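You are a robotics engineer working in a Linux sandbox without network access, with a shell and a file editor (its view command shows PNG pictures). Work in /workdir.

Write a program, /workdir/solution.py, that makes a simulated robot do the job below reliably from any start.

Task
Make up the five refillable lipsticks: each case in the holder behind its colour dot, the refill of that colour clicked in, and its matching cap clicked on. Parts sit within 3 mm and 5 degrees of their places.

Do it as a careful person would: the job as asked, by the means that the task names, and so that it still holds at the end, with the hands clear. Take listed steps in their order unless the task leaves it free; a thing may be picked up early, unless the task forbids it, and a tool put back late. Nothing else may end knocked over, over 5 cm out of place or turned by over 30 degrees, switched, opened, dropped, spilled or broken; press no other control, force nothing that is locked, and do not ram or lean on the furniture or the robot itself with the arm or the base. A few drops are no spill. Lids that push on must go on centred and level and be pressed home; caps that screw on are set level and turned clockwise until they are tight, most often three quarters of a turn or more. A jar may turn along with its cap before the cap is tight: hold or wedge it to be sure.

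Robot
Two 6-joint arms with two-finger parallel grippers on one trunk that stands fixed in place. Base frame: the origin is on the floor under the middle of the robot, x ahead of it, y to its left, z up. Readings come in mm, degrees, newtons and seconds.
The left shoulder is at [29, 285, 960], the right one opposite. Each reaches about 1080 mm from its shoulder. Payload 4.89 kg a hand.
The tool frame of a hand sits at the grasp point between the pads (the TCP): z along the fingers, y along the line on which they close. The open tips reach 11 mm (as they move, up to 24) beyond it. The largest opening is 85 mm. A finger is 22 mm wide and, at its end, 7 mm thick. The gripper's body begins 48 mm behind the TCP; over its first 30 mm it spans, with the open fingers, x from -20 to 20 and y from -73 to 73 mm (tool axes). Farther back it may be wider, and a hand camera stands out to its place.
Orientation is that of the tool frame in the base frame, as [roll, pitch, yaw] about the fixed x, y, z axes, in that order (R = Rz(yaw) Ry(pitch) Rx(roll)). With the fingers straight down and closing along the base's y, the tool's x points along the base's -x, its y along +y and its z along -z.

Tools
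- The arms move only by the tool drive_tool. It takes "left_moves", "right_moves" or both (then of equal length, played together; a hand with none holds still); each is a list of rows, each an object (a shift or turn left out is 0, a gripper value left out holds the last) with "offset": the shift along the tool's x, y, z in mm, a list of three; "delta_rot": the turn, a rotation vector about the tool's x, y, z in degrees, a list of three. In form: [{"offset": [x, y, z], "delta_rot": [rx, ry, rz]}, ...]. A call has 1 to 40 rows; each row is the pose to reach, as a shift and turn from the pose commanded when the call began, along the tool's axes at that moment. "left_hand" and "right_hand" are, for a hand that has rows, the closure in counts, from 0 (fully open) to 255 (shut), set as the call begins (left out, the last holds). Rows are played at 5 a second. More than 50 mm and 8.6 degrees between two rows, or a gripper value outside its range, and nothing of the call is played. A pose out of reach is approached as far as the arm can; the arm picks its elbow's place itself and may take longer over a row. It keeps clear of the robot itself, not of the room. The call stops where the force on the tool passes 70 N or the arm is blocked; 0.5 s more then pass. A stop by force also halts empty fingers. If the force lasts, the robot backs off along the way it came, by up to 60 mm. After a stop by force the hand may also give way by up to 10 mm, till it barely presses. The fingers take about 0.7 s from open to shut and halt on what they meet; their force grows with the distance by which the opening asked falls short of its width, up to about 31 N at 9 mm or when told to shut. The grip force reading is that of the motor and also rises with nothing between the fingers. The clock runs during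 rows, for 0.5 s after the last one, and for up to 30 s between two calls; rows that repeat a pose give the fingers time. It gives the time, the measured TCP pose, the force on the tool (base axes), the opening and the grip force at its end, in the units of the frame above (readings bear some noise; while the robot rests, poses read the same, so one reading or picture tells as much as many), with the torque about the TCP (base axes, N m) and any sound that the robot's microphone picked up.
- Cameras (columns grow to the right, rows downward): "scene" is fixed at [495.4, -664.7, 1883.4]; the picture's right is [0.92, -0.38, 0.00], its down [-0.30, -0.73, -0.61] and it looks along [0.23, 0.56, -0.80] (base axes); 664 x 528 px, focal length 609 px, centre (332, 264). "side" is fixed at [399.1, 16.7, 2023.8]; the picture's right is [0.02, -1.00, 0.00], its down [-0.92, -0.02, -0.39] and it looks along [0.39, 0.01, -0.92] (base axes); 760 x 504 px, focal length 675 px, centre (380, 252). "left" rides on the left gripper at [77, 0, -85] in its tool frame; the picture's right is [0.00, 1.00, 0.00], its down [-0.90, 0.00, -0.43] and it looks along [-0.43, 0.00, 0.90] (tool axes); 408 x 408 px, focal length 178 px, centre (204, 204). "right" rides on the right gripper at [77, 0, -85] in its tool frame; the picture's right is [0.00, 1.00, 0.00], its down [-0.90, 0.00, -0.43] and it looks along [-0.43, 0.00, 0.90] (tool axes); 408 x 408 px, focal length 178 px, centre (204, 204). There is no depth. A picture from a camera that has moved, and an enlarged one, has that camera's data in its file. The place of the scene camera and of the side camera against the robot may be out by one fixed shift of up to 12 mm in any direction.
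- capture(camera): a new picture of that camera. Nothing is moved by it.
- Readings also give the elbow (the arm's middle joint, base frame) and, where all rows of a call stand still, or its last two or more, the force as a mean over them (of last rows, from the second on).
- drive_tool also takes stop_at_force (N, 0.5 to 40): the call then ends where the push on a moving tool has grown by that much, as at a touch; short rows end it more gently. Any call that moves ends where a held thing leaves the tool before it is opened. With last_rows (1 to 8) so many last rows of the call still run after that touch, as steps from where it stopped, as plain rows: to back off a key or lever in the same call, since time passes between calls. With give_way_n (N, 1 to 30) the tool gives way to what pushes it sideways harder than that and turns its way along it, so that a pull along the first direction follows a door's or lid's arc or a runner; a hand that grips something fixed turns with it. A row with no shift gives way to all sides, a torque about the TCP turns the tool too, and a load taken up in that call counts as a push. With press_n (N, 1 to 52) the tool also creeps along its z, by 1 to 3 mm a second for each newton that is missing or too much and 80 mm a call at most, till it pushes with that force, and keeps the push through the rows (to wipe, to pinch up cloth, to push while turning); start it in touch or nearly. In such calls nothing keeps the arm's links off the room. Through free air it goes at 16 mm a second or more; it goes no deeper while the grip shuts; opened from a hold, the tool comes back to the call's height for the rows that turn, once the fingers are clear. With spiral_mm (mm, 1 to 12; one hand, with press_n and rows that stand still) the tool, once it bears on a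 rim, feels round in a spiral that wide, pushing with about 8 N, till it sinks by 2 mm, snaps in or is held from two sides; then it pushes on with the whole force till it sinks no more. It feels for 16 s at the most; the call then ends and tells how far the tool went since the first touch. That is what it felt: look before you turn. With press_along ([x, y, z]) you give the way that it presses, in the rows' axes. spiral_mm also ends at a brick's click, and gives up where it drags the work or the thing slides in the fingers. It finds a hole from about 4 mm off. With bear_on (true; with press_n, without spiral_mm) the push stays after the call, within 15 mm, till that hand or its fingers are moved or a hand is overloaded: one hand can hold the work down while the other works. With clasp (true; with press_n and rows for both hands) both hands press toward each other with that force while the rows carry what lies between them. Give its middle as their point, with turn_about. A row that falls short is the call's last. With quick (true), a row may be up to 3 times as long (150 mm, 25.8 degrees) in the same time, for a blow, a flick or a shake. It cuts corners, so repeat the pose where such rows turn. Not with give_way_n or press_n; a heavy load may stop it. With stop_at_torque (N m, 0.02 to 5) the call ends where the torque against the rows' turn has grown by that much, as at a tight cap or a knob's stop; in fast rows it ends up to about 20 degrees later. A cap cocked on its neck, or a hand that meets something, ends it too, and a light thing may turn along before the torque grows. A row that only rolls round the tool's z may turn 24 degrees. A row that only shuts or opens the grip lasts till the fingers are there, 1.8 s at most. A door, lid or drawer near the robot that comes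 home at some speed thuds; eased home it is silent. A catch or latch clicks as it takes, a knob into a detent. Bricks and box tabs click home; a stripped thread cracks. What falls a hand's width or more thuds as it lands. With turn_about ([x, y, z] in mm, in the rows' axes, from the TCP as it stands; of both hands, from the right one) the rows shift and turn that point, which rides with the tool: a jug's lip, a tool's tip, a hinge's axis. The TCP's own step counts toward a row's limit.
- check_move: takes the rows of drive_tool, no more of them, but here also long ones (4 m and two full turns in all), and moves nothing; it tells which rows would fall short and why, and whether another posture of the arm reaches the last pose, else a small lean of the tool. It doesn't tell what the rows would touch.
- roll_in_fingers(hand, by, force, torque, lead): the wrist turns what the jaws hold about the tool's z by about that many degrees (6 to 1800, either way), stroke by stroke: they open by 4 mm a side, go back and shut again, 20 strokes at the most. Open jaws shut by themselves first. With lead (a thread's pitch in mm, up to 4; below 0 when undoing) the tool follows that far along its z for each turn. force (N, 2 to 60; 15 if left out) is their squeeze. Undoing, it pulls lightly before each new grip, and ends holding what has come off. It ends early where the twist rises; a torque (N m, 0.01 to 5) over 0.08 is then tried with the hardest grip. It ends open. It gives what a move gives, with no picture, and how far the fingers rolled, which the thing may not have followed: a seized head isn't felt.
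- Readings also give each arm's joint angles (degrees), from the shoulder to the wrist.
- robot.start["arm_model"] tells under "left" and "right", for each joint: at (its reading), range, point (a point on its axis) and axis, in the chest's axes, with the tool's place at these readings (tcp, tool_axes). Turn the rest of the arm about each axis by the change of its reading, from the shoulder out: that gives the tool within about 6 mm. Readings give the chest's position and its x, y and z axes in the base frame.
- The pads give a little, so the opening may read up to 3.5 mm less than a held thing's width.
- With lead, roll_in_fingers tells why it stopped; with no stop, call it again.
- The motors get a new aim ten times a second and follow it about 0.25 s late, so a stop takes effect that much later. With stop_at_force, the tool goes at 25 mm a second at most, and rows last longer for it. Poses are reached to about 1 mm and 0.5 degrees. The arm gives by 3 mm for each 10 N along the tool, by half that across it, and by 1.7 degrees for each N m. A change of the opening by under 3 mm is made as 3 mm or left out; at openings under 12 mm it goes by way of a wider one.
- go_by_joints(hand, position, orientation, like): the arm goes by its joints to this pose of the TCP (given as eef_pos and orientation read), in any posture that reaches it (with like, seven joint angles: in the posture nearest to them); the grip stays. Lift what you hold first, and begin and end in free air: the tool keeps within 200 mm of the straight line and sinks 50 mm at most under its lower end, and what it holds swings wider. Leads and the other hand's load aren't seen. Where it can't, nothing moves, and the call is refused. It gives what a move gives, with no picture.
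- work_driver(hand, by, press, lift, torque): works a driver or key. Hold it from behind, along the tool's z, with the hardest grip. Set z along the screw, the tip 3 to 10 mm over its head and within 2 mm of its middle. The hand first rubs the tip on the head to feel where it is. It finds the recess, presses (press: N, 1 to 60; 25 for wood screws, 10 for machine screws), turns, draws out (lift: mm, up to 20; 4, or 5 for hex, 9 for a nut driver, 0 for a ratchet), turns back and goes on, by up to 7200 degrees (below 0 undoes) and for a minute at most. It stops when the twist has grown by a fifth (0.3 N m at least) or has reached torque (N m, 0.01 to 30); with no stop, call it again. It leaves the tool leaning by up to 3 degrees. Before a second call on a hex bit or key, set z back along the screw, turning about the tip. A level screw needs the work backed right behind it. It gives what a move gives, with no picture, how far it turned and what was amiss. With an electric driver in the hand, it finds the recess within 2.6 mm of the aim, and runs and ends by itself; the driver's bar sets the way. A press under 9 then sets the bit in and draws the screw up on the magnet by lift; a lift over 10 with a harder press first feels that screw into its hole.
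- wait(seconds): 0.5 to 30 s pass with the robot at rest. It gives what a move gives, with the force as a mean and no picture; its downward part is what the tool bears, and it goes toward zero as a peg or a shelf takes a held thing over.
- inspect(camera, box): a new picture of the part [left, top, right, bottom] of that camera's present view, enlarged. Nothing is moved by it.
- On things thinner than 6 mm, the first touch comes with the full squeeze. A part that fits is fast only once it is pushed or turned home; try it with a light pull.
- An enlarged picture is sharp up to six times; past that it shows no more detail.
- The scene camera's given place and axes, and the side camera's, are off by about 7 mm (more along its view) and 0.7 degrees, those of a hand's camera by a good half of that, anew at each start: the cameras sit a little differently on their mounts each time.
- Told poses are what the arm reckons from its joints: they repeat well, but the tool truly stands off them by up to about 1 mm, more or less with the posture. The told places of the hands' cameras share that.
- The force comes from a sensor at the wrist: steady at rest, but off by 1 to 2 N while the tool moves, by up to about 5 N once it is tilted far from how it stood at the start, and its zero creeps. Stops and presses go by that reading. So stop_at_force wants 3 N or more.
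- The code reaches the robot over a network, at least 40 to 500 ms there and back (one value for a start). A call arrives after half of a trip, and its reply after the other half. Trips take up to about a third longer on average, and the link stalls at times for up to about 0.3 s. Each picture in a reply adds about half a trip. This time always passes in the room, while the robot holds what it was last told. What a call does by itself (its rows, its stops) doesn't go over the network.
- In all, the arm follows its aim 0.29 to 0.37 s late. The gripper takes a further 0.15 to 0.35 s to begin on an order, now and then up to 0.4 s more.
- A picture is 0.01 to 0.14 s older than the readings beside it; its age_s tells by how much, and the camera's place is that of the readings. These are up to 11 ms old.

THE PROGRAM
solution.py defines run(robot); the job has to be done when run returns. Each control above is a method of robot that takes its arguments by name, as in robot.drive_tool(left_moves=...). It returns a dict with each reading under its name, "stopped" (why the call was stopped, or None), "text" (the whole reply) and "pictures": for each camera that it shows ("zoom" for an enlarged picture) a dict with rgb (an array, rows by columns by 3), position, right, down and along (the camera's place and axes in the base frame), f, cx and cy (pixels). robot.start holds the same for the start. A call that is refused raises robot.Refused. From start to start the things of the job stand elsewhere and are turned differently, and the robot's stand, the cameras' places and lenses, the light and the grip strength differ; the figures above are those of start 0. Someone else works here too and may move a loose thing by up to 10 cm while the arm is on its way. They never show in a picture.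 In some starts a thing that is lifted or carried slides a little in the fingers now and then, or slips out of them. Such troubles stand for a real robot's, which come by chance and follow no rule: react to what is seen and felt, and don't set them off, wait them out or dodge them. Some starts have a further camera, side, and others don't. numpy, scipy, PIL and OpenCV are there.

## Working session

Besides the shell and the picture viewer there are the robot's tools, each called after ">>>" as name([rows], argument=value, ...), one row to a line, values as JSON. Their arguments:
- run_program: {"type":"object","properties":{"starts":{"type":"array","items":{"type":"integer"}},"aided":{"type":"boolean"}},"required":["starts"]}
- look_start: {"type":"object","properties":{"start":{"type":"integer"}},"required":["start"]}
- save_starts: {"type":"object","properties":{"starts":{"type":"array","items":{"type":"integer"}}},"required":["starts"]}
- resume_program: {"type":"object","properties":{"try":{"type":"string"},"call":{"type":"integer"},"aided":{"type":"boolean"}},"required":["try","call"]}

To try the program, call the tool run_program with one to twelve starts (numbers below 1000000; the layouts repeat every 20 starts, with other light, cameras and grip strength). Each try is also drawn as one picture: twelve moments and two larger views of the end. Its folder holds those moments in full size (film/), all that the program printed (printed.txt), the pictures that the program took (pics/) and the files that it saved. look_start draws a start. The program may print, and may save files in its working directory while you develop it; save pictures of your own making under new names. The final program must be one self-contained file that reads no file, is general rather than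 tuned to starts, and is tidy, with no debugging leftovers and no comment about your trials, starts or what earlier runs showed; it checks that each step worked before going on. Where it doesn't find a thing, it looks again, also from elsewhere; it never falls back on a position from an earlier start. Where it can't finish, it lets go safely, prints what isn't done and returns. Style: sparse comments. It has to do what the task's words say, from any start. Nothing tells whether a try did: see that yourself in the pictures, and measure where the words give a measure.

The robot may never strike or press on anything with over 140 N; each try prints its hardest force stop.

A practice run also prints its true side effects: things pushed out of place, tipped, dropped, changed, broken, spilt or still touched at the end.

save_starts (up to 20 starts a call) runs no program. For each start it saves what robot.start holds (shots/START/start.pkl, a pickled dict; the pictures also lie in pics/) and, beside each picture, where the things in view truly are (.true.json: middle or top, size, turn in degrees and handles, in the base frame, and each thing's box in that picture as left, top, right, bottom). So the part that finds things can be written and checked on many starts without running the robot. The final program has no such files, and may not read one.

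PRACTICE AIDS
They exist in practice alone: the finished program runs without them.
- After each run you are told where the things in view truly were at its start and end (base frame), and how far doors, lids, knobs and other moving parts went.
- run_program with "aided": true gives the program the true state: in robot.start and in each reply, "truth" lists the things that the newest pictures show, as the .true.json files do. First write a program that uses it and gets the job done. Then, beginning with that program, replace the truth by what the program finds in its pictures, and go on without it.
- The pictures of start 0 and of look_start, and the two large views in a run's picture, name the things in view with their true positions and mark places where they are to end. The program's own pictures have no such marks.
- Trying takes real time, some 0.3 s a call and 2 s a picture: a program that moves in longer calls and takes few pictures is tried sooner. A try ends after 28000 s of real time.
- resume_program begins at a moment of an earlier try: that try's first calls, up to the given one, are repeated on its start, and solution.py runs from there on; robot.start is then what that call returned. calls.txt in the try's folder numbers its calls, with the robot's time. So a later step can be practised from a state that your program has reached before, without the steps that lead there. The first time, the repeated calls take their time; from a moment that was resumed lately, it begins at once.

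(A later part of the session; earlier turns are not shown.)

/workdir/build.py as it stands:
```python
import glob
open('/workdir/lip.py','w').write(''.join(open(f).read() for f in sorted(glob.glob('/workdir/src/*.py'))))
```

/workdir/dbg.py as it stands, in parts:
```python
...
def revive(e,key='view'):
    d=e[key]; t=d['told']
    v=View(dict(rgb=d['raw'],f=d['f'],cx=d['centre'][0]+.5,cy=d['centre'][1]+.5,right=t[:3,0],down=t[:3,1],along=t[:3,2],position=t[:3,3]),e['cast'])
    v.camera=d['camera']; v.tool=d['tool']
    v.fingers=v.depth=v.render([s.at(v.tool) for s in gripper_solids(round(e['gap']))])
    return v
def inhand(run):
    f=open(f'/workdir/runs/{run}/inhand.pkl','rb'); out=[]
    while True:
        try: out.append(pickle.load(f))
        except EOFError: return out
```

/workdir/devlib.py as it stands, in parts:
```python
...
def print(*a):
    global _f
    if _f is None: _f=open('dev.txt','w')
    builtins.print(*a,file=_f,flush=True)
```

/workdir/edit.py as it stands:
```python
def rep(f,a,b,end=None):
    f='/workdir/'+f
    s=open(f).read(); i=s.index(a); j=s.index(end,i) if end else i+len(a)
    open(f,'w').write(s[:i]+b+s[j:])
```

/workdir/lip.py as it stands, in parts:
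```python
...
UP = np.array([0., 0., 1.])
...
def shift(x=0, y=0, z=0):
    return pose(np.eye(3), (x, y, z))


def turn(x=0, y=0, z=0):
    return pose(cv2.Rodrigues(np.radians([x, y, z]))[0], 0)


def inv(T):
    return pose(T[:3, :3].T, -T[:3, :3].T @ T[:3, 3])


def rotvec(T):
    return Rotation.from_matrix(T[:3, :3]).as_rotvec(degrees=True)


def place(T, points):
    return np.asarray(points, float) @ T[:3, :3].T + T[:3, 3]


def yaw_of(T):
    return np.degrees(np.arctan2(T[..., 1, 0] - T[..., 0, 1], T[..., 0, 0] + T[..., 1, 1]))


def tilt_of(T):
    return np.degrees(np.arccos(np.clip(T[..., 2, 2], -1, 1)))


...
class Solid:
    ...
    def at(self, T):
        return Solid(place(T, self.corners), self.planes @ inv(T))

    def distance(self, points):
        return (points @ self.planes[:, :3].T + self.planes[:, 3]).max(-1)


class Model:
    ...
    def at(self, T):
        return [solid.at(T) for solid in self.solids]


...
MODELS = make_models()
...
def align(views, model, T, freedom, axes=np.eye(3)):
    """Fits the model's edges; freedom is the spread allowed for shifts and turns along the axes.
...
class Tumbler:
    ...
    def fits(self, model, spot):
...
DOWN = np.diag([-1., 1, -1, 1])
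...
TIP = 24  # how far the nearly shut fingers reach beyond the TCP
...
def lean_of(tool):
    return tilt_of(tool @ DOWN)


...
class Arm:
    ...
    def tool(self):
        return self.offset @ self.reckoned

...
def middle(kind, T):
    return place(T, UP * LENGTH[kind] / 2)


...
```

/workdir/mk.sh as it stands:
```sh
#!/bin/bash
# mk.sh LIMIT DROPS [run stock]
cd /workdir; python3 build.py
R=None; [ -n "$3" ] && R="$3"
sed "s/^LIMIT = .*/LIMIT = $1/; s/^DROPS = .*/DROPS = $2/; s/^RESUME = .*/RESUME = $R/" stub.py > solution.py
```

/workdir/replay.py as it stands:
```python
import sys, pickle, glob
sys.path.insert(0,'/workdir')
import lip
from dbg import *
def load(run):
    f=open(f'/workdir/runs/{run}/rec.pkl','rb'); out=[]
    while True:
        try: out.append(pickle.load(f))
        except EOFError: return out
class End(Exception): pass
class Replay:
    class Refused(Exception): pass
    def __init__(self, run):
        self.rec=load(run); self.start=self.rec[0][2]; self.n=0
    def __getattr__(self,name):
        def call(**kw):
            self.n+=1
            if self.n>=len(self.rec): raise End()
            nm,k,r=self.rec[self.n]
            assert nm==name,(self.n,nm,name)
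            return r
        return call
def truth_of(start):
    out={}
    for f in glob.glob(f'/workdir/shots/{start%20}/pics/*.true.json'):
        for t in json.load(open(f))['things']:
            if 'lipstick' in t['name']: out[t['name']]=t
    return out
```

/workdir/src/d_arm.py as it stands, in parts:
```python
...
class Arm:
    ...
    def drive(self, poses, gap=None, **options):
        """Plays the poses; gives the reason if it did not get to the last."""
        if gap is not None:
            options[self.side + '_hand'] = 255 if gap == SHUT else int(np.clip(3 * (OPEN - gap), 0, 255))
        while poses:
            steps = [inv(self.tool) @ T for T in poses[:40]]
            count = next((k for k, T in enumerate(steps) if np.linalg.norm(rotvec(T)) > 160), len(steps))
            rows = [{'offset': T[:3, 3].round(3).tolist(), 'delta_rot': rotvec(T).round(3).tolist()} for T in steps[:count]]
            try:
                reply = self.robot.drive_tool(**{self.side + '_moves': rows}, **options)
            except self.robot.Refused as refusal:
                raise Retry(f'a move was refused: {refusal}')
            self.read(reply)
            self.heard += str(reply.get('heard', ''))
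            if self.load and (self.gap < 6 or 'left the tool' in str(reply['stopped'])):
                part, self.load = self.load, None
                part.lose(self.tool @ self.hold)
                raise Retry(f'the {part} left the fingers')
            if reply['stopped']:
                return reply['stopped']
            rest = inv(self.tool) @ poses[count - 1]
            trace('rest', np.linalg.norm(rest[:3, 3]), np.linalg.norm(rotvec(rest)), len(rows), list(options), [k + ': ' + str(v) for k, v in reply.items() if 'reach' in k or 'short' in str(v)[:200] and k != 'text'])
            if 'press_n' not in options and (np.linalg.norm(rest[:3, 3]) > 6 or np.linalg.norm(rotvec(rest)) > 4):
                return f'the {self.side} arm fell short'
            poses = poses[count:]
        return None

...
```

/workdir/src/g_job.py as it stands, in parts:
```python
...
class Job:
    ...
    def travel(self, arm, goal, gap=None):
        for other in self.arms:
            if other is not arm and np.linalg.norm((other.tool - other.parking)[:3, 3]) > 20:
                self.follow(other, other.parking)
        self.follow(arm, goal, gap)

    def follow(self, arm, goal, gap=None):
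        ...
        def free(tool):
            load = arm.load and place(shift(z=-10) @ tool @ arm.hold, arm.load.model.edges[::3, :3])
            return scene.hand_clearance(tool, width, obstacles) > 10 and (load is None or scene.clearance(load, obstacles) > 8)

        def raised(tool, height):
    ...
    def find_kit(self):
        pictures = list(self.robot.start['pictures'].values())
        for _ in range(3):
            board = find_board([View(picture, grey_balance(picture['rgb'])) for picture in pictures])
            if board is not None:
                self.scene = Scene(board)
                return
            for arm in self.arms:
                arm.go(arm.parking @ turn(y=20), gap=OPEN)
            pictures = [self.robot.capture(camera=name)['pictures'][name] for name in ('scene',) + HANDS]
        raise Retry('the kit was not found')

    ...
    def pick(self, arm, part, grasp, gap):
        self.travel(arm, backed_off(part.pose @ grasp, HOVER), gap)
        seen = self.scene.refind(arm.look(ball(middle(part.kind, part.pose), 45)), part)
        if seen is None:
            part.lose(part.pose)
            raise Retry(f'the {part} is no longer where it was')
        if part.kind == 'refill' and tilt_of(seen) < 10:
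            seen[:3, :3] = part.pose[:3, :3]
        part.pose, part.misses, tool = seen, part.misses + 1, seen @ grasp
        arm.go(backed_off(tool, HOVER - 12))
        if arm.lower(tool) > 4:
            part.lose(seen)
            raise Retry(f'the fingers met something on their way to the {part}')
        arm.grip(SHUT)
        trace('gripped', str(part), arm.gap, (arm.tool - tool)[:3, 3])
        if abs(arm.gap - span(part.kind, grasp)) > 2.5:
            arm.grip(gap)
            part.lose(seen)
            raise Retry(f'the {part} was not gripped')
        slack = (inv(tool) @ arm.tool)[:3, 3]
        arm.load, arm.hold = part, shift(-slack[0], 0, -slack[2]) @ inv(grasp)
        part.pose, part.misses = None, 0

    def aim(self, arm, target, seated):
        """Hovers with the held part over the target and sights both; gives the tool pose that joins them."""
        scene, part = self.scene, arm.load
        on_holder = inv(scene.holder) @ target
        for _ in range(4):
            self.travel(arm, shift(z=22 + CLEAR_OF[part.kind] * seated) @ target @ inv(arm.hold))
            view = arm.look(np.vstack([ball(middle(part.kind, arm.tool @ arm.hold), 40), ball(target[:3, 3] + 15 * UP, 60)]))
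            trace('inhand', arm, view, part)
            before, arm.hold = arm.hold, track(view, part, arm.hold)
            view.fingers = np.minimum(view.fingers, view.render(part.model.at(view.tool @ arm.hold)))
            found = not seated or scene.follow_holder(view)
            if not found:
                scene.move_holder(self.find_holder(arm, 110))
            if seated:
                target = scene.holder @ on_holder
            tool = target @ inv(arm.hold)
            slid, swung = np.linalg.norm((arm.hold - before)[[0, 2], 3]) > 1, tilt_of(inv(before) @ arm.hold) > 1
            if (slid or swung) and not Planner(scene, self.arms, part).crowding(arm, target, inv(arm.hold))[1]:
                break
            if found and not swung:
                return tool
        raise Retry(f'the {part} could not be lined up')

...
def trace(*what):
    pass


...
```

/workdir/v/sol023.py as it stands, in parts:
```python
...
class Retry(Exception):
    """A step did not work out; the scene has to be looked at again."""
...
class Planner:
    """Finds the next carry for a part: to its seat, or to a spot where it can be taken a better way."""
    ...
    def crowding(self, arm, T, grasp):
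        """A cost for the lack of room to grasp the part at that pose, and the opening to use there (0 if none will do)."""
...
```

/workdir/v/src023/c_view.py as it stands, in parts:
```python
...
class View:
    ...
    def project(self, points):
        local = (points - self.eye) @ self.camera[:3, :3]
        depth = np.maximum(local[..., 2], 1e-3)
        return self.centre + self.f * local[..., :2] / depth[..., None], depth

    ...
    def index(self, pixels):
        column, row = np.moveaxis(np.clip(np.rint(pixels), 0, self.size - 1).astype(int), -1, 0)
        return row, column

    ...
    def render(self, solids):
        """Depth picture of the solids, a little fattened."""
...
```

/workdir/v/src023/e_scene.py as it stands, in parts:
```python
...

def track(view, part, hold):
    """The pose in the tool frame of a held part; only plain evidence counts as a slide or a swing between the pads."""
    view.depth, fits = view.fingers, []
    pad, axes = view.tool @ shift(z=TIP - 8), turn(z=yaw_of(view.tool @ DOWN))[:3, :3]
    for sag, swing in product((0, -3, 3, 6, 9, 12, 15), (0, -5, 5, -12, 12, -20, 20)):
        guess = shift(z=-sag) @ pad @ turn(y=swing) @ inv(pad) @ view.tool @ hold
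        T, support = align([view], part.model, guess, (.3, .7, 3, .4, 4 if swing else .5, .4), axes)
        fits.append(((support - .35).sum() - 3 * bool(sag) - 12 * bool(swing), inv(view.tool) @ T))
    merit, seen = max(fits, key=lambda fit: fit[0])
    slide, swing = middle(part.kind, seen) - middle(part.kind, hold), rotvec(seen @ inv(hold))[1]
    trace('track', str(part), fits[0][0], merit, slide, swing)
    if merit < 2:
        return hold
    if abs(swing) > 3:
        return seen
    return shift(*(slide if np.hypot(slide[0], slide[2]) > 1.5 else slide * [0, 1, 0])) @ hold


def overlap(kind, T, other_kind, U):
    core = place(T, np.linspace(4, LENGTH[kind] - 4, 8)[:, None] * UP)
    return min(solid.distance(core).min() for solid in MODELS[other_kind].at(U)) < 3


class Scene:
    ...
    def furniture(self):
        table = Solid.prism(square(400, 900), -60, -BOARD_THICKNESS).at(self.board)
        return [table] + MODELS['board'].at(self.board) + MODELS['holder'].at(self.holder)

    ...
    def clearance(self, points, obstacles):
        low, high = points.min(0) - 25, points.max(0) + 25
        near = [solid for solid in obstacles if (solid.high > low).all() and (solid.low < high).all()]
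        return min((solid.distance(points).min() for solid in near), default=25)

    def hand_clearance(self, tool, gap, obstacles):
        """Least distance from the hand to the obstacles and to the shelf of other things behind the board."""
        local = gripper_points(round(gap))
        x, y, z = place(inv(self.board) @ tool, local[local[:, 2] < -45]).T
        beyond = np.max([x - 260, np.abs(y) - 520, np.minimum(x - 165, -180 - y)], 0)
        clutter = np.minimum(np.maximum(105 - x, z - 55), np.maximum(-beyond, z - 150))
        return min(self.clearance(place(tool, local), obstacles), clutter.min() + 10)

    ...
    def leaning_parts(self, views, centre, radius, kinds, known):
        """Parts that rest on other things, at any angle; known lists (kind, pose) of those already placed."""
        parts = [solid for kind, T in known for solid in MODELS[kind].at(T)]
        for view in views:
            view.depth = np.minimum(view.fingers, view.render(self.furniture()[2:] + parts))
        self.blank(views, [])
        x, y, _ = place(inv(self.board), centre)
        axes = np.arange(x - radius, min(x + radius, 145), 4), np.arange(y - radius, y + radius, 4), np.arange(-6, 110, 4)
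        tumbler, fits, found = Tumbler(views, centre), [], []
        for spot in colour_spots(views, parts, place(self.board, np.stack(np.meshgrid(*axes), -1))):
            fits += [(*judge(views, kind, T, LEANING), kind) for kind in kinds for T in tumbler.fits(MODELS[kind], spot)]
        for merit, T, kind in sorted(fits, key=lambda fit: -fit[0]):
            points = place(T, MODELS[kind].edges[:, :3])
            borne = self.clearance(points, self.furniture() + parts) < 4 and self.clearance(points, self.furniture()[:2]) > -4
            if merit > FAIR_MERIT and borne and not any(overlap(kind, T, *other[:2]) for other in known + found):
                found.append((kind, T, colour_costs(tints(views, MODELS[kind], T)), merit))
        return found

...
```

```bash
cd /workdir; python3 - <<'E'
from edit import rep
rep('src/d_arm.py','''            if 'press_n' not in options and (np.linalg.norm(rest[:3, 3]) > 6 or np.linalg.norm(rotvec(rest)) > 4):
''','''            if np.linalg.norm(rest[:3, 3]) > 20 or np.linalg.norm(rotvec(rest)) > 8:
''')
E
python3 build.py; cat t11.py; grep -h "track brown case\|gripped brown case\|refind brown case.*" runs/026_start1003/dev.txt | head -5; grep -n "def edge_evidence" -A42 src/c_view.py; grep -h " track " runs/0{18,19,20,21,22,26}*/dev.txt | awk '{s=$NF; if (s>3||s<-3) print}' | wc -l;  grep -h " track " runs/0{18,19,20,21,22,26}*/dev.txt | wc -l
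```

```text
from dbg import *
import lip,sys
class P:
    def __init__(s,k): s.kind=k; s.model=MODELS[k]
log=[]; lip.trace=lambda *a: log.append(a)
for run in sys.argv[1:]:
    for e in inhand(f'014_start{run}'):
        v=revive(e); k=e['part'][0]; h=track(v,P(k),e['hold']); l=log[-1]
        d=middle(k,h)-middle(k,e['hold'])
        if np.hypot(d[0],d[2])>.1 or l[3]<8: print(run,e['n'],k,'%.0f %.0f'%l[2:4],l[4],round(l[5],1),'true dz',round(e['truth']['centre'][2]-middle(k,v.tool@e['hold'])[2],1))
[107 222s] refind brown case 67.97 [-0.83  0.57 -0.08] [ 0.07  0.02 -1.24]
[110 230s] gripped brown case 22.8 [0.07 0.3  0.35]
[113 236s] track brown case 18.78 18.78 [-0.34 -0.72 -0.42] 0.13
[120 247s] refind brown case 45.72 [ 0.8   0.14 -0.41] [-0.2   0.16  0.46]
[138 279s] refind brown case 39.08 [-0.05  0.78  0.07] [-0.31  0.37 -1.32]
121:def edge_evidence(view, model, T, reach):
122-    """Looks across each visible model edge; gives the offsets (mm) and strengths of what it finds."""
123-    points = place(T, model.edges[:, :3])
124-    along, first, second = (model.edges[:, k:k + 3] @ T[:3, :3].T for k in (3, 6, 9))
125-    ray = unit(points - view.eye)
126-    first, second = (first * ray).sum(1) < 0, (second * ray).sum(1) < 0
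127-    across = np.cross(along, ray)
128-    pixels, depth = view.project(points)
129-    keep = np.where(model.edges[:, 12] > 0, first != second, first | second)
130-    keep &= view.shows(pixels, depth) & (np.linalg.norm(across, axis=1) > .3)
131-    points, along, across = points[keep], along[keep], unit(across[keep])
132-    if len(points) < 5:
133-        return None
134-    step = max(.6 * np.median(depth[keep]) / view.f, .15)
135-    count = int(reach / step) + 3
136-    offsets = np.arange(-count, count + 1) * step
137-    profile = 0
138-    for slide in (-2 * step, 0, 2 * step):
139-        pixels = view.project((points + slide * along)[:, None] + offsets[:, None] * across[:, None])[0]
140-        profile += cv2.remap(view.rgb, pixels.astype(np.float32), None, cv2.INTER_LINEAR, borderMode=cv2.BORDER_REPLICATE) / 3
141-    slope = np.linalg.norm(vivid(profile[:, 2:] - profile[:, :-2]), axis=-1) / (profile.mean((1, 2))[:, None] + 30)
142-    before, here, after = slope[:, :-2], slope[:, 1:-1], slope[:, 2:]
143-    peak = (here > before) & (here >= after)
144-    found = offsets[2:-2] + step * np.where(peak, .5 * (before - after) / (before - 2 * here + after - 1e-9), 0)
145-    return points, across, found, peak * here ** 2 / (here ** 2 + .08 ** 2), step
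146-
147-
148-def align(views, model, T, freedom, axes=np.eye(3)):
149-    """Fits the model's edges; freedom is the spread allowed for shifts and turns along the axes.
150-
151-    Gives the pose and, for each visible bit of edge, how well the pictures bear it out."""
152-    pivot = place(T, np.mean([solid.middle for solid in model.solids], 0))
153-    freedom, start, motion, support = np.array(freedom, float), T, np.zeros(6), np.zeros(1)
154-    for span in (3, 1.5, 1):
155-        evidence = [e for e in (edge_evidence(view, model, T, span) for view in views) if e]
156-        if not evidence:
157-            break
158-        rows = [np.c_[across @ axes, np.radians(np.cross(points - pivot, across) @ axes)] * freedom
159-                for points, across, *_ in evidence]
160-        before = motion
161-        for spread in np.geomspace(span / 2, span / 5, 6):
162-            normal, target, shares = np.eye(6), np.zeros(6), []
163-            for J, (_, _, found, strength, step) in zip(rows, evidence):
5
321
```

```bash
cd /workdir; cat dbg.py | head -60; cat > t21.py <<'E'
from dbg import *
import lip,sys,glob,pickle,os
def fits_of(view,kind,hold):
    view.depth, fits = view.fingers, []
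    pad, axes = view.tool @ shift(z=TIP - 8), turn(z=yaw_of(view.tool @ DOWN))[:3, :3]
    for sag, swing in product((0, -3, 3, 6, 9, 12, 15), (0, -5, 5, -12, 12, -20, 20)):
        guess = shift(z=-sag) @ pad @ turn(y=swing) @ inv(pad) @ view.tool @ hold
        T, support = align([view], MODELS[kind], guess, (.3, .7, 3, .4, 4 if swing else .5, .4), axes)
        seen=inv(view.tool) @ T
        fits.append((sag,swing,(support - .35).sum(),len(support),rotvec(seen @ inv(hold))[1],tilt_of(T),*(middle(kind,seen)-middle(kind,hold))))
    return np.array(fits)
if __name__=='__main__':
    out=[]
    for f in sorted(glob.glob('runs/*/inhand.pkl'))[int(sys.argv[1])::2]:
        run=f.split('/')[1]
        try: es=inhand(run)
        except Exception as x: print(run,x); continue
        for e in es:
            if not e['truth']: continue
            v=revive(e); k=e['part'][0]
            out.append(dict(run=run,n=e['n'],kind=k,colour=e['part'][1],fits=fits_of(v,k,e['hold']),tilt0=tilt_of(v.tool@e['hold']),truth=e['truth'],lean=lean_of(v.tool),mid=middle(k,v.tool@e['hold'])))
    pickle.dump(out,open(f'v/track{sys.argv[1]}.pkl','wb')); print(len(out))
E
(OMP_NUM_THREADS=1 python3 t21.py 0 & OMP_NUM_THREADS=1 python3 t21.py 1; wait) 2>&1 | tail
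```

```text
import sys,pickle,json,glob,time; sys.path.insert(0,'/workdir')
from lip import *
from PIL import Image
np.set_printoptions(precision=2,suppress=True,linewidth=170)
def draw(view,items,scale=2,solids=()):
    im=cv2.resize(np.ascontiguousarray(view.raw),None,fx=scale,fy=scale,interpolation=cv2.INTER_CUBIC)
    for model,T in items:
        e=edge_evidence(view,model,T,1)
        if e:
            for u,v in (view.project(e[0])[0]+.5)*scale-.5: cv2.circle(im,(int(u*16),int(v*16)),16,(0,255,0),-1,cv2.LINE_AA,4)
    for s in solids:
        px,d=view.project(s.corners)
        if d.min()>5: cv2.polylines(im,[cv2.convexHull(((px+.5)*scale).astype(np.int32))],True,(0,255,255),1)
    return im
def sheet(ims,cols,name='/workdir/v/a.png'):
    ims=list(ims)+[ims[0]*0]*(-len(ims)%cols)
    Image.fromarray(np.vstack([np.hstack(ims[i:i+cols]) for i in range(0,len(ims),cols)])).save(name)
def oldfix(s,h):
    z=pickle.load(open('/workdir/v/cal004.pkl','rb'))[s,h]
    return shift(*z[:3])@turn(*-z[3:6])
def revive(e,key='view'):
    d=e[key]; t=d['told']
    v=View(dict(rgb=d['raw'],f=d['f'],cx=d['centre'][0]+.5,cy=d['centre'][1]+.5,right=t[:3,0],down=t[:3,1],along=t[:3,2],position=t[:3,3]),e['cast'])
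    v.camera=d['camera']; v.tool=d['tool']
    v.fingers=v.depth=v.render([s.at(v.tool) for s in gripper_solids(round(e['gap']))])
    return v
def inhand(run):
    f=open(f'/workdir/runs/{run}/inhand.pkl','rb'); out=[]
    while True:
        try: out.append(pickle.load(f))
        except EOFError: return out
324
357
```

```bash
cd /workdir; cat > t22.py <<'E'
import pickle,numpy as np
np.set_printoptions(precision=1,suppress=True,linewidth=170)
D=pickle.load(open('v/track0.pkl','rb'))+pickle.load(open('v/track1.pkl','rb'))
rows=[]
for d in D:
    F=d['fits']; m=F[:,2]-3*(F[:,0]!=0)
    still=F[:,1]==0; sw=(~still)&(np.abs(F[:,4])>3)
    a=np.argmax(np.where(still,m,-99)); b=np.argmax(np.where(sw,m,-99))
    true=abs(d['truth'].get('tilt',0)-d['tilt0'])
    rows.append((m[b]-m[a],d,F[a],F[b],true))
rows.sort(key=lambda r:-r[0])
for gain,d,a,b,true in rows:
    if gain>4.5 or true>2.5:
        print(d['run'],d['n'],d['colour'],d['kind'],'lean %.0f gain %.1f still %.1f swung %.1f/%d by %.1f'%(d['lean'],gain,a[2],b[2],b[3],b[4]),'slide',b[6:],'TRUE %.0f'%true,np.array(d['truth']['centre'])-d['mid'])
E
python3 t22.py
```

```text
021_start5 193 pink case lean 55 gain 20.4 still 9.0 swung 29.4/79 by -5.7 slide [-1.   0.9  0.4] TRUE 1 [-2.2  0.5  1.3]
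017_start210 321 orange cap lean 45 gain 19.0 still 6.4 swung 25.4/74 by -3.3 slide [-1.1  0.6 -1. ] TRUE 0 [-1.3  2.3  1.7]
021_start11 153 brown case lean 55 gain 18.3 still 8.4 swung 26.7/80 by -6.5 slide [-1.1  0.7  0.6] TRUE 0 [-0.9  1.9  0. ]
021_start8 353 pink cap lean 45 gain 17.7 still 4.4 swung 22.2/75 by -4.8 slide [-1.5  0.4 -2. ] TRUE 0 [-0.6  0.6  2.2]
021_start3 143 orange case lean 55 gain 16.2 still 19.6 swung 35.9/80 by -5.4 slide [-0.2 -0.3  0.8] TRUE 0 [-0.7  0.2  0.1]
021_start3 172 brown case lean 55 gain 14.8 still 17.9 swung 32.7/83 by -7.1 slide [-1.8 -0.3 -0. ] TRUE 0 [-0.2  0.6  0.9]
026_start1008 853 orange case lean 45 gain 14.5 still 17.3 swung 34.8/84 by 5.8 slide [ 5.7 -0.3  4.5] TRUE 1 [-0.9 -0.7 -1.4]
014_start11 271 orange cap lean 45 gain 14.2 still 1.3 swung 15.5/80 by -4.5 slide [-0.9  0.3 -1.3] TRUE 1 [-1.5  1.7  2. ]
021_start14 529 orange cap lean 45 gain 13.9 still 12.2 swung 23.0/76 by -3.0 slide [0.1 0.7 0.4] TRUE 1 [-0.3  1.2  1. ]
015_start13 451 orange cap lean 45 gain 12.2 still 5.8 swung 17.9/73 by -3.8 slide [-0.7  0.9 -0.3] TRUE 0 [ 0.2 -0.4 -0.1]
021_start13 138 red case lean 55 gain 10.9 still 19.7 swung 30.6/80 by -6.9 slide [-1.7  0.7 -0. ] TRUE 1 [-0.4  0.3 -0.3]
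017_start210 355 orange cap lean 45 gain 10.8 still 1.7 swung 12.5/63 by 5.3 slide [ 0.7 -0.9  0.1] TRUE 0 [-1.2 -0.1  1.9]
021_start8 420 brown cap lean 0 gain 10.7 still 2.1 swung 12.8/129 by -4.5 slide [-0.2  0.1 -1.6] TRUE 0 [-1.3  1.2  1.3]
022_start16 328 orange refill lean 45 gain 10.1 still -1.8 swung 5.3/24 by 15.9 slide [-0.6 -0.3  2.9] TRUE 3 [ -0.8  -0.  -20.7]
015_start13 373 purple refill lean 0 gain 9.1 still -0.1 swung 8.9/94 by -10.9 slide [-1.1  1.1 -0.4] TRUE 1 [-0.1  0.5  0.5]
022_start1 320 orange refill lean 45 gain 8.8 still 3.1 swung 11.9/31 by 6.9 slide [ 2.4 -0.8 -1. ] TRUE 1 [-1.6 -1.  -1.7]
014_start8 268 brown cap lean 45 gain 8.6 still 11.8 swung 17.4/83 by -4.3 slide [-1.4 -0.  -1.1] TRUE 0 [-1.2  0.3  1.3]
014_start5 268 purple cap lean 26 gain 8.5 still -0.6 swung 7.9/87 by -5.7 slide [-1.7  0.1 -0.7] TRUE 4 [-0.5 -0.   3.5]
021_start5 195 pink case lean 49 gain 8.0 still 17.6 swung 25.5/64 by 15.2 slide [ 3.3  0.  -1.2] TRUE 7 [-3.  -0.2  1. ]
022_start14 485 brown refill lean 0 gain 7.5 still 10.3 swung 17.8/96 by -11.1 slide [-1.1  1.1  0.5] TRUE 1 [-1.8  1.   1.9]
017_start216 281 purple cap lean 45 gain 7.3 still 4.8 swung 12.1/77 by -3.2 slide [ 0.   0.3 -0.4] TRUE 0 [-1.   0.1  0.3]
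021_start11 444 orange cap lean 35 gain 6.7 still 5.6 swung 15.3/85 by 8.2 slide [-0.2 -0.1 -2. ] TRUE 0 [-1.8  0.6  1.4]
017_start210 309 orange cap lean 45 gain 6.4 still 8.8 swung 18.3/56 by 12.5 slide [-1.9  0.3 -3.8] TRUE 0 [0.  2.  0.1]
022_start6 171 red refill lean 0 gain 6.4 still 10.6 swung 17.0/103 by -12.6 slide [-1.3 -0.4 -0.4] TRUE 1 [-0.8  0.2 -0.6]
026_start1003 113 brown case lean 20 gain 5.7 still 18.8 swung 24.5/98 by -8.3 slide [-1.8 -0.6  1.7] TRUE 1 [-0.1 -0.5  0.2]
018_start12 15 brown case lean 35 gain 5.6 still 16.4 swung 22.0/80 by 4.2 slide [0.5 0.2 0.1] TRUE 2 [-0.5  0.3  1. ]
021_start11 365 red cap lean 55 gain 5.6 still 1.2 swung 6.8/64 by 9.8 slide [3.7 0.9 2.2] TRUE 4 [-1.   2.4 -2.7]
015_start16 302 brown refill lean 55 gain 5.4 still 5.4 swung 10.9/71 by 3.7 slide [-2.1 -0.8  1.5] TRUE 2 [-0.6  0.2 -0.5]
014_start7 244 purple cap lean 45 gain 5.4 still 12.9 swung 21.3/60 by 6.4 slide [ 2.6 -0.6 -1.6] TRUE 0 [2.1 1.7 2.6]
022_start16 398 purple refill lean 0 gain 5.4 still 4.1 swung 9.5/96 by 14.5 slide [ 1.9 -1.1  0.2] TRUE 2 [-0.1  0.4  1.2]
014_start14 297 pink cap lean 45 gain 5.4 still 8.3 swung 13.7/74 by -3.4 slide [ 0.   0.8 -0.5] TRUE 0 [-2.1  0.7  1.6]
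021_start13 278 red cap lean 55 gain 5.3 still 11.4 swung 16.7/73 by -7.9 slide [-0.3  0.3 -0.4] TRUE 0 [-0.1 -0.2 -1. ]
014_start5 266 purple cap lean 20 gain 4.6 still 6.7 swung 14.3/87 by 5.9 slide [2.  0.8 3.6] TRUE 1 [-1.4 -0.2 -0.8]
015_start19 392 purple cap lean 55 gain 4.5 still 9.9 swung 14.5/72 by 10.5 slide [0.8 0.7 0.2] TRUE 0 [-0.8  0.4 -0.1]
026_start1008 855 orange case lean 51 gain 4.5 still 24.8 swung 32.2/84 by -4.0 slide [-4.7  0.1 -1.2] TRUE 6 [-0.2  0.5  5.2]
021_start16 248 pink refill lean 55 gain 3.5 still 17.6 swung 21.1/83 by -4.2 slide [-0.4 -0.1 -0.1] TRUE 3 [1.6 0.8 1.2]
017_start216 83 orange case lean 10 gain 0.7 still 19.9 swung 20.6/106 by 10.7 slide [3.9 0.1 8.8] TRUE 3 [-1.4 -0.4 -7.7]
014_start6 268 purple cap lean 52 gain 0.4 still 15.8 swung 16.2/62 by -4.1 slide [-0.4 -0.2 -0.4] TRUE 3 [-1.4  0.2 -1. ]
015_start13 453 orange cap lean 41 gain -1.9 still 20.3 swung 18.4/64 by 6.3 slide [ 1.3 -0.1  0.6] TRUE 4 [ 0.1 -1.1 -0.7]
014_start8 270 brown cap lean 40 gain -4.0 still 22.5 swung 18.5/72 by 6.0 slide [1.2 0.  0.7] TRUE 5 [-0.6  0.3 -0. ]
021_start3 145 orange case lean 50 gain -6.3 still 30.7 swung 24.4/54 by 10.1 slide [ 2.2 -0.1 -0.6] TRUE 5 [-1.   0.2 -0.1]
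021_start14 531 orange cap lean 42 gain -7.3 still 21.9 swung 14.6/65 by 10.3 slide [2.1 0.  0.8] TRUE 3 [-0.6  0.7  0.9]
017_start210 323 orange cap lean 42 gain -11.1 still 29.0 swung 17.9/63 by 8.9 slide [ 1.4 -0.1  1. ] TRUE 3 [-0.8  1.4  0.5]
022_start14 85 orange case lean 20 gain -14.1 still 32.1 swung 21.0/100 by -5.0 slide [0.3 0.9 3.5] TRUE 3 [-1.7  0.4  0.4]
021_start11 155 brown case lean 49 gain -16.4 still 26.5 swung 10.1/54 by 11.2 slide [ 2.5  0.3 -0.5] TRUE 7 [-2.9  1.5 -0.1]
021_start3 174 brown case lean 48 gain -17.7 still 35.7 swung 18.0/60 by 10.2 slide [ 2.2  0.  -0.2] TRUE 7 [-1.7  1.3 -0.5]
```

```bash
cd /workdir; cat > t23.py <<'E'
import pickle,numpy as np
np.set_printoptions(precision=1,suppress=True,linewidth=170)
D=pickle.load(open('v/track0.pkl','rb'))+pickle.load(open('v/track1.pkl','rb'))
n=0
for d in D:
    F=d['fits']; F=F[F[:,1]==0]; m=F[:,2]-3*(F[:,0]!=0); a=F[np.argmax(m)]
    L=np.radians(d['lean']); s=a[6:]
    est=np.hypot(s[0],s[2])*-np.sign(s[2]) if m.max()>=2 and np.hypot(s[0],s[2])>1.5 else 0
    true=d['truth']['centre'][2]-d['mid'][2]
    if abs(est)>0 or abs(true)>3:
        n+=1
        if abs(est-true)>2.5: print(d['run'],d['n'],d['colour'],d['kind'],'lean %.0f merit %.1f first %.1f est %.1f true %.1f'%(d['lean'],m.max(),m[0],est,true), 'tilt0 %.0f'%d['tilt0'])
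print(n,len(D))
E
python3 t23.py
```

```text
021_start14 470 pink cap lean 45 merit 28.0 first 28.0 est 0.0 true 3.1 tilt0 0
021_start3 130 orange case lean 45 merit 28.9 first 26.9 est -3.8 true 0.4 tilt0 90
022_start16 328 orange refill lean 45 merit -4.8 first -5.7 est 0.0 true -20.7 tilt0 0
026_start1008 855 orange case lean 51 merit 24.8 first 24.8 est 0.0 true 5.2 tilt0 0
014_start5 138 brown case lean 0 merit 40.8 first 40.8 est 0.0 true 3.1 tilt0 0
014_start5 268 purple cap lean 26 merit -0.6 first -0.6 est 0.0 true 3.5 tilt0 0
014_start9 98 purple case lean 20 merit 29.1 first 29.1 est 0.0 true 3.6 tilt0 0
014_start9 140 red refill lean 10 merit 12.1 first 12.1 est 0.0 true 3.2 tilt0 0
014_start9 239 brown cap lean 0 merit 22.5 first 22.5 est 0.0 true 3.2 tilt0 0
014_start9 252 brown cap lean 0 merit 28.6 first 28.6 est 0.0 true 3.7 tilt0 0
014_start9 267 pink cap lean 45 merit 27.5 first 27.5 est 0.0 true 4.2 tilt0 0
015_start19 348 pink cap lean 45 merit 17.7 first 14.7 est -3.3 true 0.1 tilt0 0
021_start5 125 red case lean 0 merit 28.4 first 28.4 est -1.7 true 1.7 tilt0 90
022_start14 323 orange refill lean 55 merit 15.9 first 15.9 est -3.2 true 0.7 tilt0 0
022_start2 483 brown refill lean 55 merit 9.5 first 9.5 est 0.0 true 3.1 tilt0 0
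022_start6 213 pink refill lean 45 merit 7.7 first 7.7 est -3.0 true -0.4 tilt0 0
026_start1003 356 pink refill lean 0 merit 12.5 first 12.5 est 0.0 true 3.1 tilt0 0
026_start1003 970 pink case lean 45 merit 9.5 first 9.5 est -2.4 true 0.1 tilt0 0
64 681
```

```bash
cd /workdir; python3 - <<'E'
from edit import rep
rep('src/e_scene.py','def track(view','''def track(view, part, hold):
    """The pose in the tool frame of a held part; only plain evidence counts as a slide between the pads."""
    view.depth, fits = view.fingers, []
    axes = turn(z=yaw_of(view.tool @ DOWN))[:3, :3]
    for sag in (0, -3, 3, 6, 9, 12, 15):
        T, support = align([view], part.model, shift(z=-sag) @ view.tool @ hold, (.3, .7, 3, .4, .5, .4), axes)
        fits.append(((support - .35).sum() - 3 * bool(sag), inv(view.tool) @ T))
    merit, seen = max(fits, key=lambda fit: fit[0])
    slide = middle(part.kind, seen) - middle(part.kind, hold)
    trace('track', str(part), fits[0][0], merit, slide)
    if merit < 2:
        return hold
    return shift(*(slide if np.hypot(slide[0], slide[2]) > 1.5 else slide * [0, 1, 0])) @ hold


''','def overlap(')
rep('src/g_job.py','''            if seated:
                target = scene.holder @ on_holder
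''','''            if seated:
                target = scene.holder @ on_holder
            slid = np.linalg.norm((arm.hold - before)[[0, 2], 3]) > 1
            if slid and not Planner(scene, self.arms, part).crowding(arm, target, inv(arm.hold))[1]:
                break
            if found:
                return target @ inv(arm.hold)
''',"        raise Retry(f'the {part} could not be lined up')")
rep('src/g_job.py','''        for _ in range(4):
            self.travel(arm, shift(z=22''','''        for _ in range(3):
            self.travel(arm, shift(z=22''')
E
python3 final.py; awk 'length>125{print FILENAME":"FNR": "length": "$0}' solution.py; cp v/sol023.py solution.py
```

```text
1570 lines; longest 134
solution.py:352: 126:         profile += cv2.remap(view.rgb, pixels.astype(np.float32), None, cv2.INTER_LINEAR, borderMode=cv2.BORDER_REPLICATE) / 3
solution.py:485: 129:             turns = Rotation.from_rotvec(3 * noise[0].reshape(-1, 3), degrees=True).as_matrix().reshape(-1, copies, 3, 3) @ turns
solution.py:759: 132:     oddness = np.where(upward, 6 * shade ** 2 + 4 * np.sqrt(glare) + 4 * mirror, 12 * (shade + .8 * (1 - mirror)) ** 2 + 40 * glare)
solution.py:899: 134:         return seen is not None and tilt_of(seen) < 5 and np.linalg.norm(middle(part.kind, seen) - middle(part.kind, part.pose)) < 4.5
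solution.py:912: 132:         within = (place(inv(self.board), spots)[..., 0] < 170) & (np.linalg.norm((spots - centre)[..., :2], axis=-1) < 1.2 * radius)
solution.py:955: 126:             borne = self.clearance(points, self.furniture() + parts) < 4 and self.clearance(points, self.furniture()[:2]) > -4
solution.py:990: 133:             table = [[costs[part.colour] - 2.5 * trust + (part.pose is not None) for part in parts] for _, costs, trust in sightings]
solution.py:1219: 127:             return scene.hand_clearance(tool, width, obstacles) > 10 and (load is None or scene.clearance(load, obstacles) > 8)
solution.py:1301: 131:         wood = np.vstack([view.rgb[(view.maps[WOOD] > .5) & (view.raw.max(-1) < 250) & (view.raw.min(-1) > 50)] for view in views])
solution.py:1479: 128:         strays = [part for part in parts if holder.distance(middle(part.kind, part.pose) * [1, 1, 0] + holder.middle * UP) < 22]
solution.py:1480: 127:         for group in (strays, sorted(set(parts) - set(strays), key=lambda part: (tilt_of(part.pose) > 20, parts.index(part)))):
```

```bash
cd /workdir; python3 - <<'E'
from edit import rep
rep('src/c_view.py','''        pixels = view.project((points + slide * along)[:, None] + offsets[:, None] * across[:, None])[0]
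        profile += cv2.remap(view.rgb, pixels.astype(np.float32), None,''','''        pixels = view.project((points + slide * along)[:, None] + offsets[:, None] * across[:, None])[0].astype(np.float32)
        profile += cv2.remap(view.rgb, pixels, None,''')
rep('src/c_view.py','''            turns = Rotation.from_rotvec(3 * noise[0].reshape(-1, 3), degrees=True).as_matrix().reshape(-1, copies, 3, 3) @ turns
''','''            jolts = Rotation.from_rotvec(3 * noise[0].reshape(-1, 3), degrees=True).as_matrix()
            turns = jolts.reshape(-1, copies, 3, 3) @ turns
''')
rep('src/e_scene.py','''4 * mirror, 12 * (shade''','''4 * mirror,
                       12 * (shade''')
rep('src/e_scene.py','''        return seen is not None and tilt_of(seen) < 5 and np.linalg''','''        if seen is None:
            return False
        return tilt_of(seen) < 5 and np.linalg''')
rep('src/e_scene.py','''        within = (place(inv(self.board), spots)[..., 0] < 170) & (np.linalg.norm((spots - centre)[..., :2], axis=-1) < 1.2 * radius)
''','''        within = np.linalg.norm((spots - centre)[..., :2], axis=-1) < 1.2 * radius
        within &= place(inv(self.board), spots)[..., 0] < 170
''')
rep('src/e_scene.py','''            borne = self.clearance(points, self.furniture() + parts) < 4 and self.clearance(points, self.furniture()[:2]) > -4
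''','''            borne = self.clearance(points, furniture + parts) < 4 and self.clearance(points, furniture[:2]) > -4
''')
rep('src/e_scene.py','''        parts = [solid for kind, T in known for solid in MODELS[kind].at(T)]
        for view in views:
            view.depth = np.minimum(view.fingers, view.render(self.furniture()[2:] + parts))
''','''        furniture, parts = self.furniture(), [solid for kind, T in known for solid in MODELS[kind].at(T)]
        for view in views:
            view.depth = np.minimum(view.fingers, view.render(furniture[2:] + parts))
''')
rep('src/e_scene.py',''' for part in parts] for _, costs, trust in sightings]''',''' for part in parts]
                     for _, costs, trust in sightings]''')
rep('src/g_job.py','''            load = arm.load and place(shift(z=-10) @ tool @ arm.hold, arm.load.model.edges[::3, :3])
            return scene.hand_clearance(tool, width, obstacles) > 10 and (load is None or scene.clearance(load, obstacles) > 8)
''','''            if arm.load:
                load = place(shift(z=-10) @ tool @ arm.hold, arm.load.model.edges[::3, :3])
                if scene.clearance(load, obstacles) <= 8:
                    return False
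            return scene.hand_clearance(tool, width, obstacles) > 10
''')
rep('src/g_job.py','''(view.raw.min(-1) > 50)] for view in views])''','''(view.raw.min(-1) > 50)]
                          for view in views])''')
rep('src/g_job.py','''        strays = [part for part in parts if holder.distance(middle(part.kind, part.pose) * [1, 1, 0] + holder.middle * UP) < 22]
        for group in (strays, sorted(set(parts) - set(strays), key=lambda part: (tilt_of(part.pose) > 20, parts.index(part)))):
''','''        strays = [part for part in parts
                  if holder.distance(middle(part.kind, part.pose) * [1, 1, 0] + holder.middle * UP) < 22]
        others = sorted((part for part in parts if part not in strays), key=lambda part: tilt_of(part.pose) > 20)
        for group in (strays, others):
''')
E
python3 final.py; ./mk.sh 1200 0
```

```text
1582 lines; longest 125
```

>>> run_program(starts=[1008,1003], aided=true)

```text
start 1008: the program ran to its end; ended at 567 s after 278 calls; force stops 0; side effects: none; picture: runs/027_start1008/film.png
truly, at the start (base frame, mm): red lipstick case middle [717.0, 207.0, 786.0], turned -102.0 degrees; pink lipstick case middle [717.0, 99.0, 786.0], turned -95.0 degrees; orange lipstick case middle [717.0, 315.0, 786.0], turned -88.0 degrees; purple lipstick case middle [717.0, 153.0, 786.0], turned -81.0 degrees; brown lipstick case middle [717.0, 261.0, 786.0], turned -74.0 degrees; red lipstick refill middle [735.0, -373.0, 801.0], turned -90.0 degrees; pink lipstick refill middle [779.0, -229.0, 801.0], turned -90.0 degrees; orange lipstick refill middle [779.0, -421.0, 801.0], turned -90.0 degrees; purple lipstick refill middle [779.0, -325.0, 801.0], turned -90.0 degrees; brown lipstick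 refill middle [735.0, -277.0, 801.0], turned -90.0 degrees; red lipstick cap middle [797.0, 99.0, 794.0], turned -80.0 degrees; pink lipstick cap middle [797.0, 261.0, 794.0], turned -86.0 degrees; orange lipstick cap middle [797.0, 153.0, 794.0], turned -92.0 degrees; purple lipstick cap middle [797.0, 315.0, 794.0], turned -98.0 degrees; brown lipstick cap middle [777.0, 221.0, 780.0], turned -169.0 degrees; side hook middle [924.0, 175.0, 815.0], turned 108.0 degrees
truly, at the end (base frame, mm): red lipstick case middle [763.0, 32.0, 798.0], turned -90.0 degrees; pink lipstick case middle [763.0, -14.0, 798.0], turned -90.0 degrees; orange lipstick case middle [763.0, -60.0, 798.0], turned -90.0 degrees; purple lipstick case middle [763.0, -106.0, 798.0], turned -90.0 degrees; brown lipstick case middle [763.0, -152.0, 798.0], turned -90.0 degrees; red lipstick refill middle [763.0, 32.0, 826.0], turned -90.0 degrees; pink lipstick refill middle [763.0, -14.0, 826.0], turned -90.0 degrees; orange lipstick refill middle [763.0, -60.0, 826.0], turned -90.0 degrees; purple lipstick refill middle [763.0, -106.0, 826.0], turned -90.0 degrees; brown lipstick refill middle [763.0, -152.0, 826.0], turned -90.0 degrees; red lipstick cap middle [763.0, 32.0, 841.0], turned -90.0 degrees; pink lipstick cap middle [763.0, -14.0, 841.0], turned -90.0 degrees; orange lipstick cap middle [763.0, -60.0, 841.0], turned -90.0 degrees; purple lipstick cap middle [763.0, -106.0, 841.0], turned -90.0 degrees; brown lipstick cap middle [763.0, -152.0, 841.0], turned -180.0 degrees; clear plastic bag middle [556.0, 652.0, 773.0]
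All five lipsticks are made up.

start 1003: the program ran to its end; ended at 586 s after 290 calls; force stops 0; side effects: none; picture: runs/027_start1003/film.png
truly, at the start (base frame, mm): red lipstick case middle [767.0, 207.0, 786.0], turned -102.0 degrees; pink lipstick case middle [764.0, 86.0, 786.0], turned 6.0 degrees; orange lipstick case middle [767.0, 315.0, 786.0], turned -88.0 degrees; purple lipstick case middle [753.0, 168.0, 786.0], turned 86.0 degrees; brown lipstick case middle [767.0, 261.0, 786.0], turned -74.0 degrees; red lipstick refill middle [785.0, -373.0, 801.0], turned -90.0 degrees; pink lipstick refill middle [829.0, -229.0, 801.0], turned -90.0 degrees; orange lipstick refill middle [829.0, -421.0, 801.0], turned -90.0 degrees; purple lipstick refill middle [829.0, -325.0, 801.0], turned -90.0 degrees; brown lipstick refill middle [785.0, -277.0, 801.0], turned -90.0 degrees; red lipstick cap middle [847.0, 99.0, 794.0], turned -80.0 degrees; pink lipstick cap middle [847.0, 261.0, 794.0], turned -86.0 degrees; orange lipstick cap middle [847.0, 153.0, 794.0], turned -92.0 degrees; purple lipstick cap middle [833.0, 320.0, 780.0], turned 150.0 degrees; brown lipstick cap middle [847.0, 207.0, 794.0], turned -104.0 degrees; lipstick kit board middle [807.0, -60.0, 773.0], turned -90.0 degrees
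truly, at the end (base frame, mm): red lipstick case middle [813.0, 32.0, 798.0], turned -180.0 degrees; pink lipstick case middle [812.0, -15.0, 798.0], turned 90.0 degrees; orange lipstick case middle [813.0, -60.0, 798.0], turned -90.0 degrees; purple lipstick case middle [813.0, -106.0, 798.0], turned 90.0 degrees; brown lipstick case middle [813.0, -153.0, 798.0], turned -90.0 degrees; red lipstick refill middle [813.0, 32.0, 826.0], turned -90.0 degrees; pink lipstick refill middle [812.0, -15.0, 826.0], turned -90.0 degrees; orange lipstick refill middle [813.0, -60.0, 826.0], turned -90.0 degrees; purple lipstick refill middle [813.0, -106.0, 826.0], turned -90.0 degrees; brown lipstick refill middle [813.0, -153.0, 826.0], turned -90.0 degrees; red lipstick cap middle [813.0, 32.0, 841.0], turned -90.0 degrees; pink lipstick cap middle [812.0, -15.0, 841.0], turned -90.0 degrees; orange lipstick cap middle [813.0, -60.0, 841.0], turned -90.0 degrees; purple lipstick cap middle [813.0, -106.0, 841.0], turned -180.0 degrees; brown lipstick cap middle [813.0, -153.0, 841.0], turned -90.0 degrees; clear plastic bag middle [606.0, 652.0, 773.0]
All five lipsticks are made up.
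```

```bash
cd /workdir; grep -A14 "MOVE brown cap" runs/027_start1008/dev.txt | cut -c1-150 | head -24; grep -h " rest " runs/027*/dev.txt | grep -v "\[\]$" | head; grep -h " rest " runs/027*/dev.txt | awk '{print $4}' | sort -n | tail -3
```

```text
[245 499s] MOVE brown cap left lean 35 55 yaw 5 0 to [693. -90. 769.] 0
[246 502s] rest 0.92 0.34 12 ['left_hand'] []
[247 502s] refind brown cap 31.83 [ 0.76 -0.02 -0.07] [ 0.   -0.    0.41]
[248 504s] rest 0.55 0.52 2 [] []
[249 510s] rest 0.88 0.28 23 ['stop_at_force'] []
[250 511s] rest 0.0 0.0 1 ['left_hand'] []
[250 511s] gripped brown cap 23.2 [0.71 0.29 0.45]
[251 513s] rest 0.71 0.1 3 [] []
[252 518s] rest 0.84 0.35 21 [] []
[253 518s] track brown cap 10.12 10.12 [-0.04 -0.37  0.32]
[254 519s] rest 0.8 0.31 2 [] []
[255 522s]      drive_tool touch 
[255 522s] set down brown cap 0.15
[256 523s] rest 0.0 0.0 1 ['left_hand'] []
[256 523s] opened [0. 0. 0.]
--
[257 524s] MOVE brown cap right lean 0 0 yaw 0 0 to [ 761. -152.  815.] 0
[258 528s] rest 1.0 0.28 14 [] []
[259 531s] rest 0.72 0.23 11 ['right_hand'] []
[260 531s] refind brown cap 53.68 [ 0.41  0.85 -0.17] [ 0.05 -0.21  0.49]
[261 533s] rest 1.02 0.25 2 [] []
[262 538s] rest 0.41 0.25 23 ['stop_at_force'] []
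[263 540s] rest 0.1 0.5 1 ['right_hand'] []
[263 540s] gripped brown cap 22.9 [-0.13  0.21  0.24]
10.33
10.5
10.5
```

```bash
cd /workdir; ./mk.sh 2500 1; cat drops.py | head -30
```

```text
import sys,re,pickle
from replay import load
for run in sys.argv[1:]:
    rec=load(run); L=open(f'runs/{run}/dev.txt').read().splitlines()
    for l in L:
        m=re.match(r'\[(\d+) .*DROP (\w+) (\w+) (\d+) (\d+) calls (\d+)',l)
        if not m: continue
        n=int(m[1]); name=f'{m[2]} lipstick {m[3]}'; t=None; h=None
        for k in range(n,min(n+8,len(rec))):
            for q in rec[k][2].get('truth') or []:
                if q['name']==name: t=q
        for k in range(0,n+8):
            for q in rec[k][2].get('truth') or []:
                if q['name']=='lipstick holder': h=q['centre']
        nx=next((x for x in L if int(re.match(r'\[(\d+)',x)[1])>n and f'found {m[2]} {m[3]}' in x),'')
        print(run[4:],n,m[6],m[2],m[3],f'{m[4]}/{m[5]}','rel holder',t and [int(t['centre'][0]-h[0]),int(t['centre'][1]-h[1]),int(t['centre'][2])],t and t.get('tilt'),'|',re.sub(r'found \w+ \w+','',nx))
```

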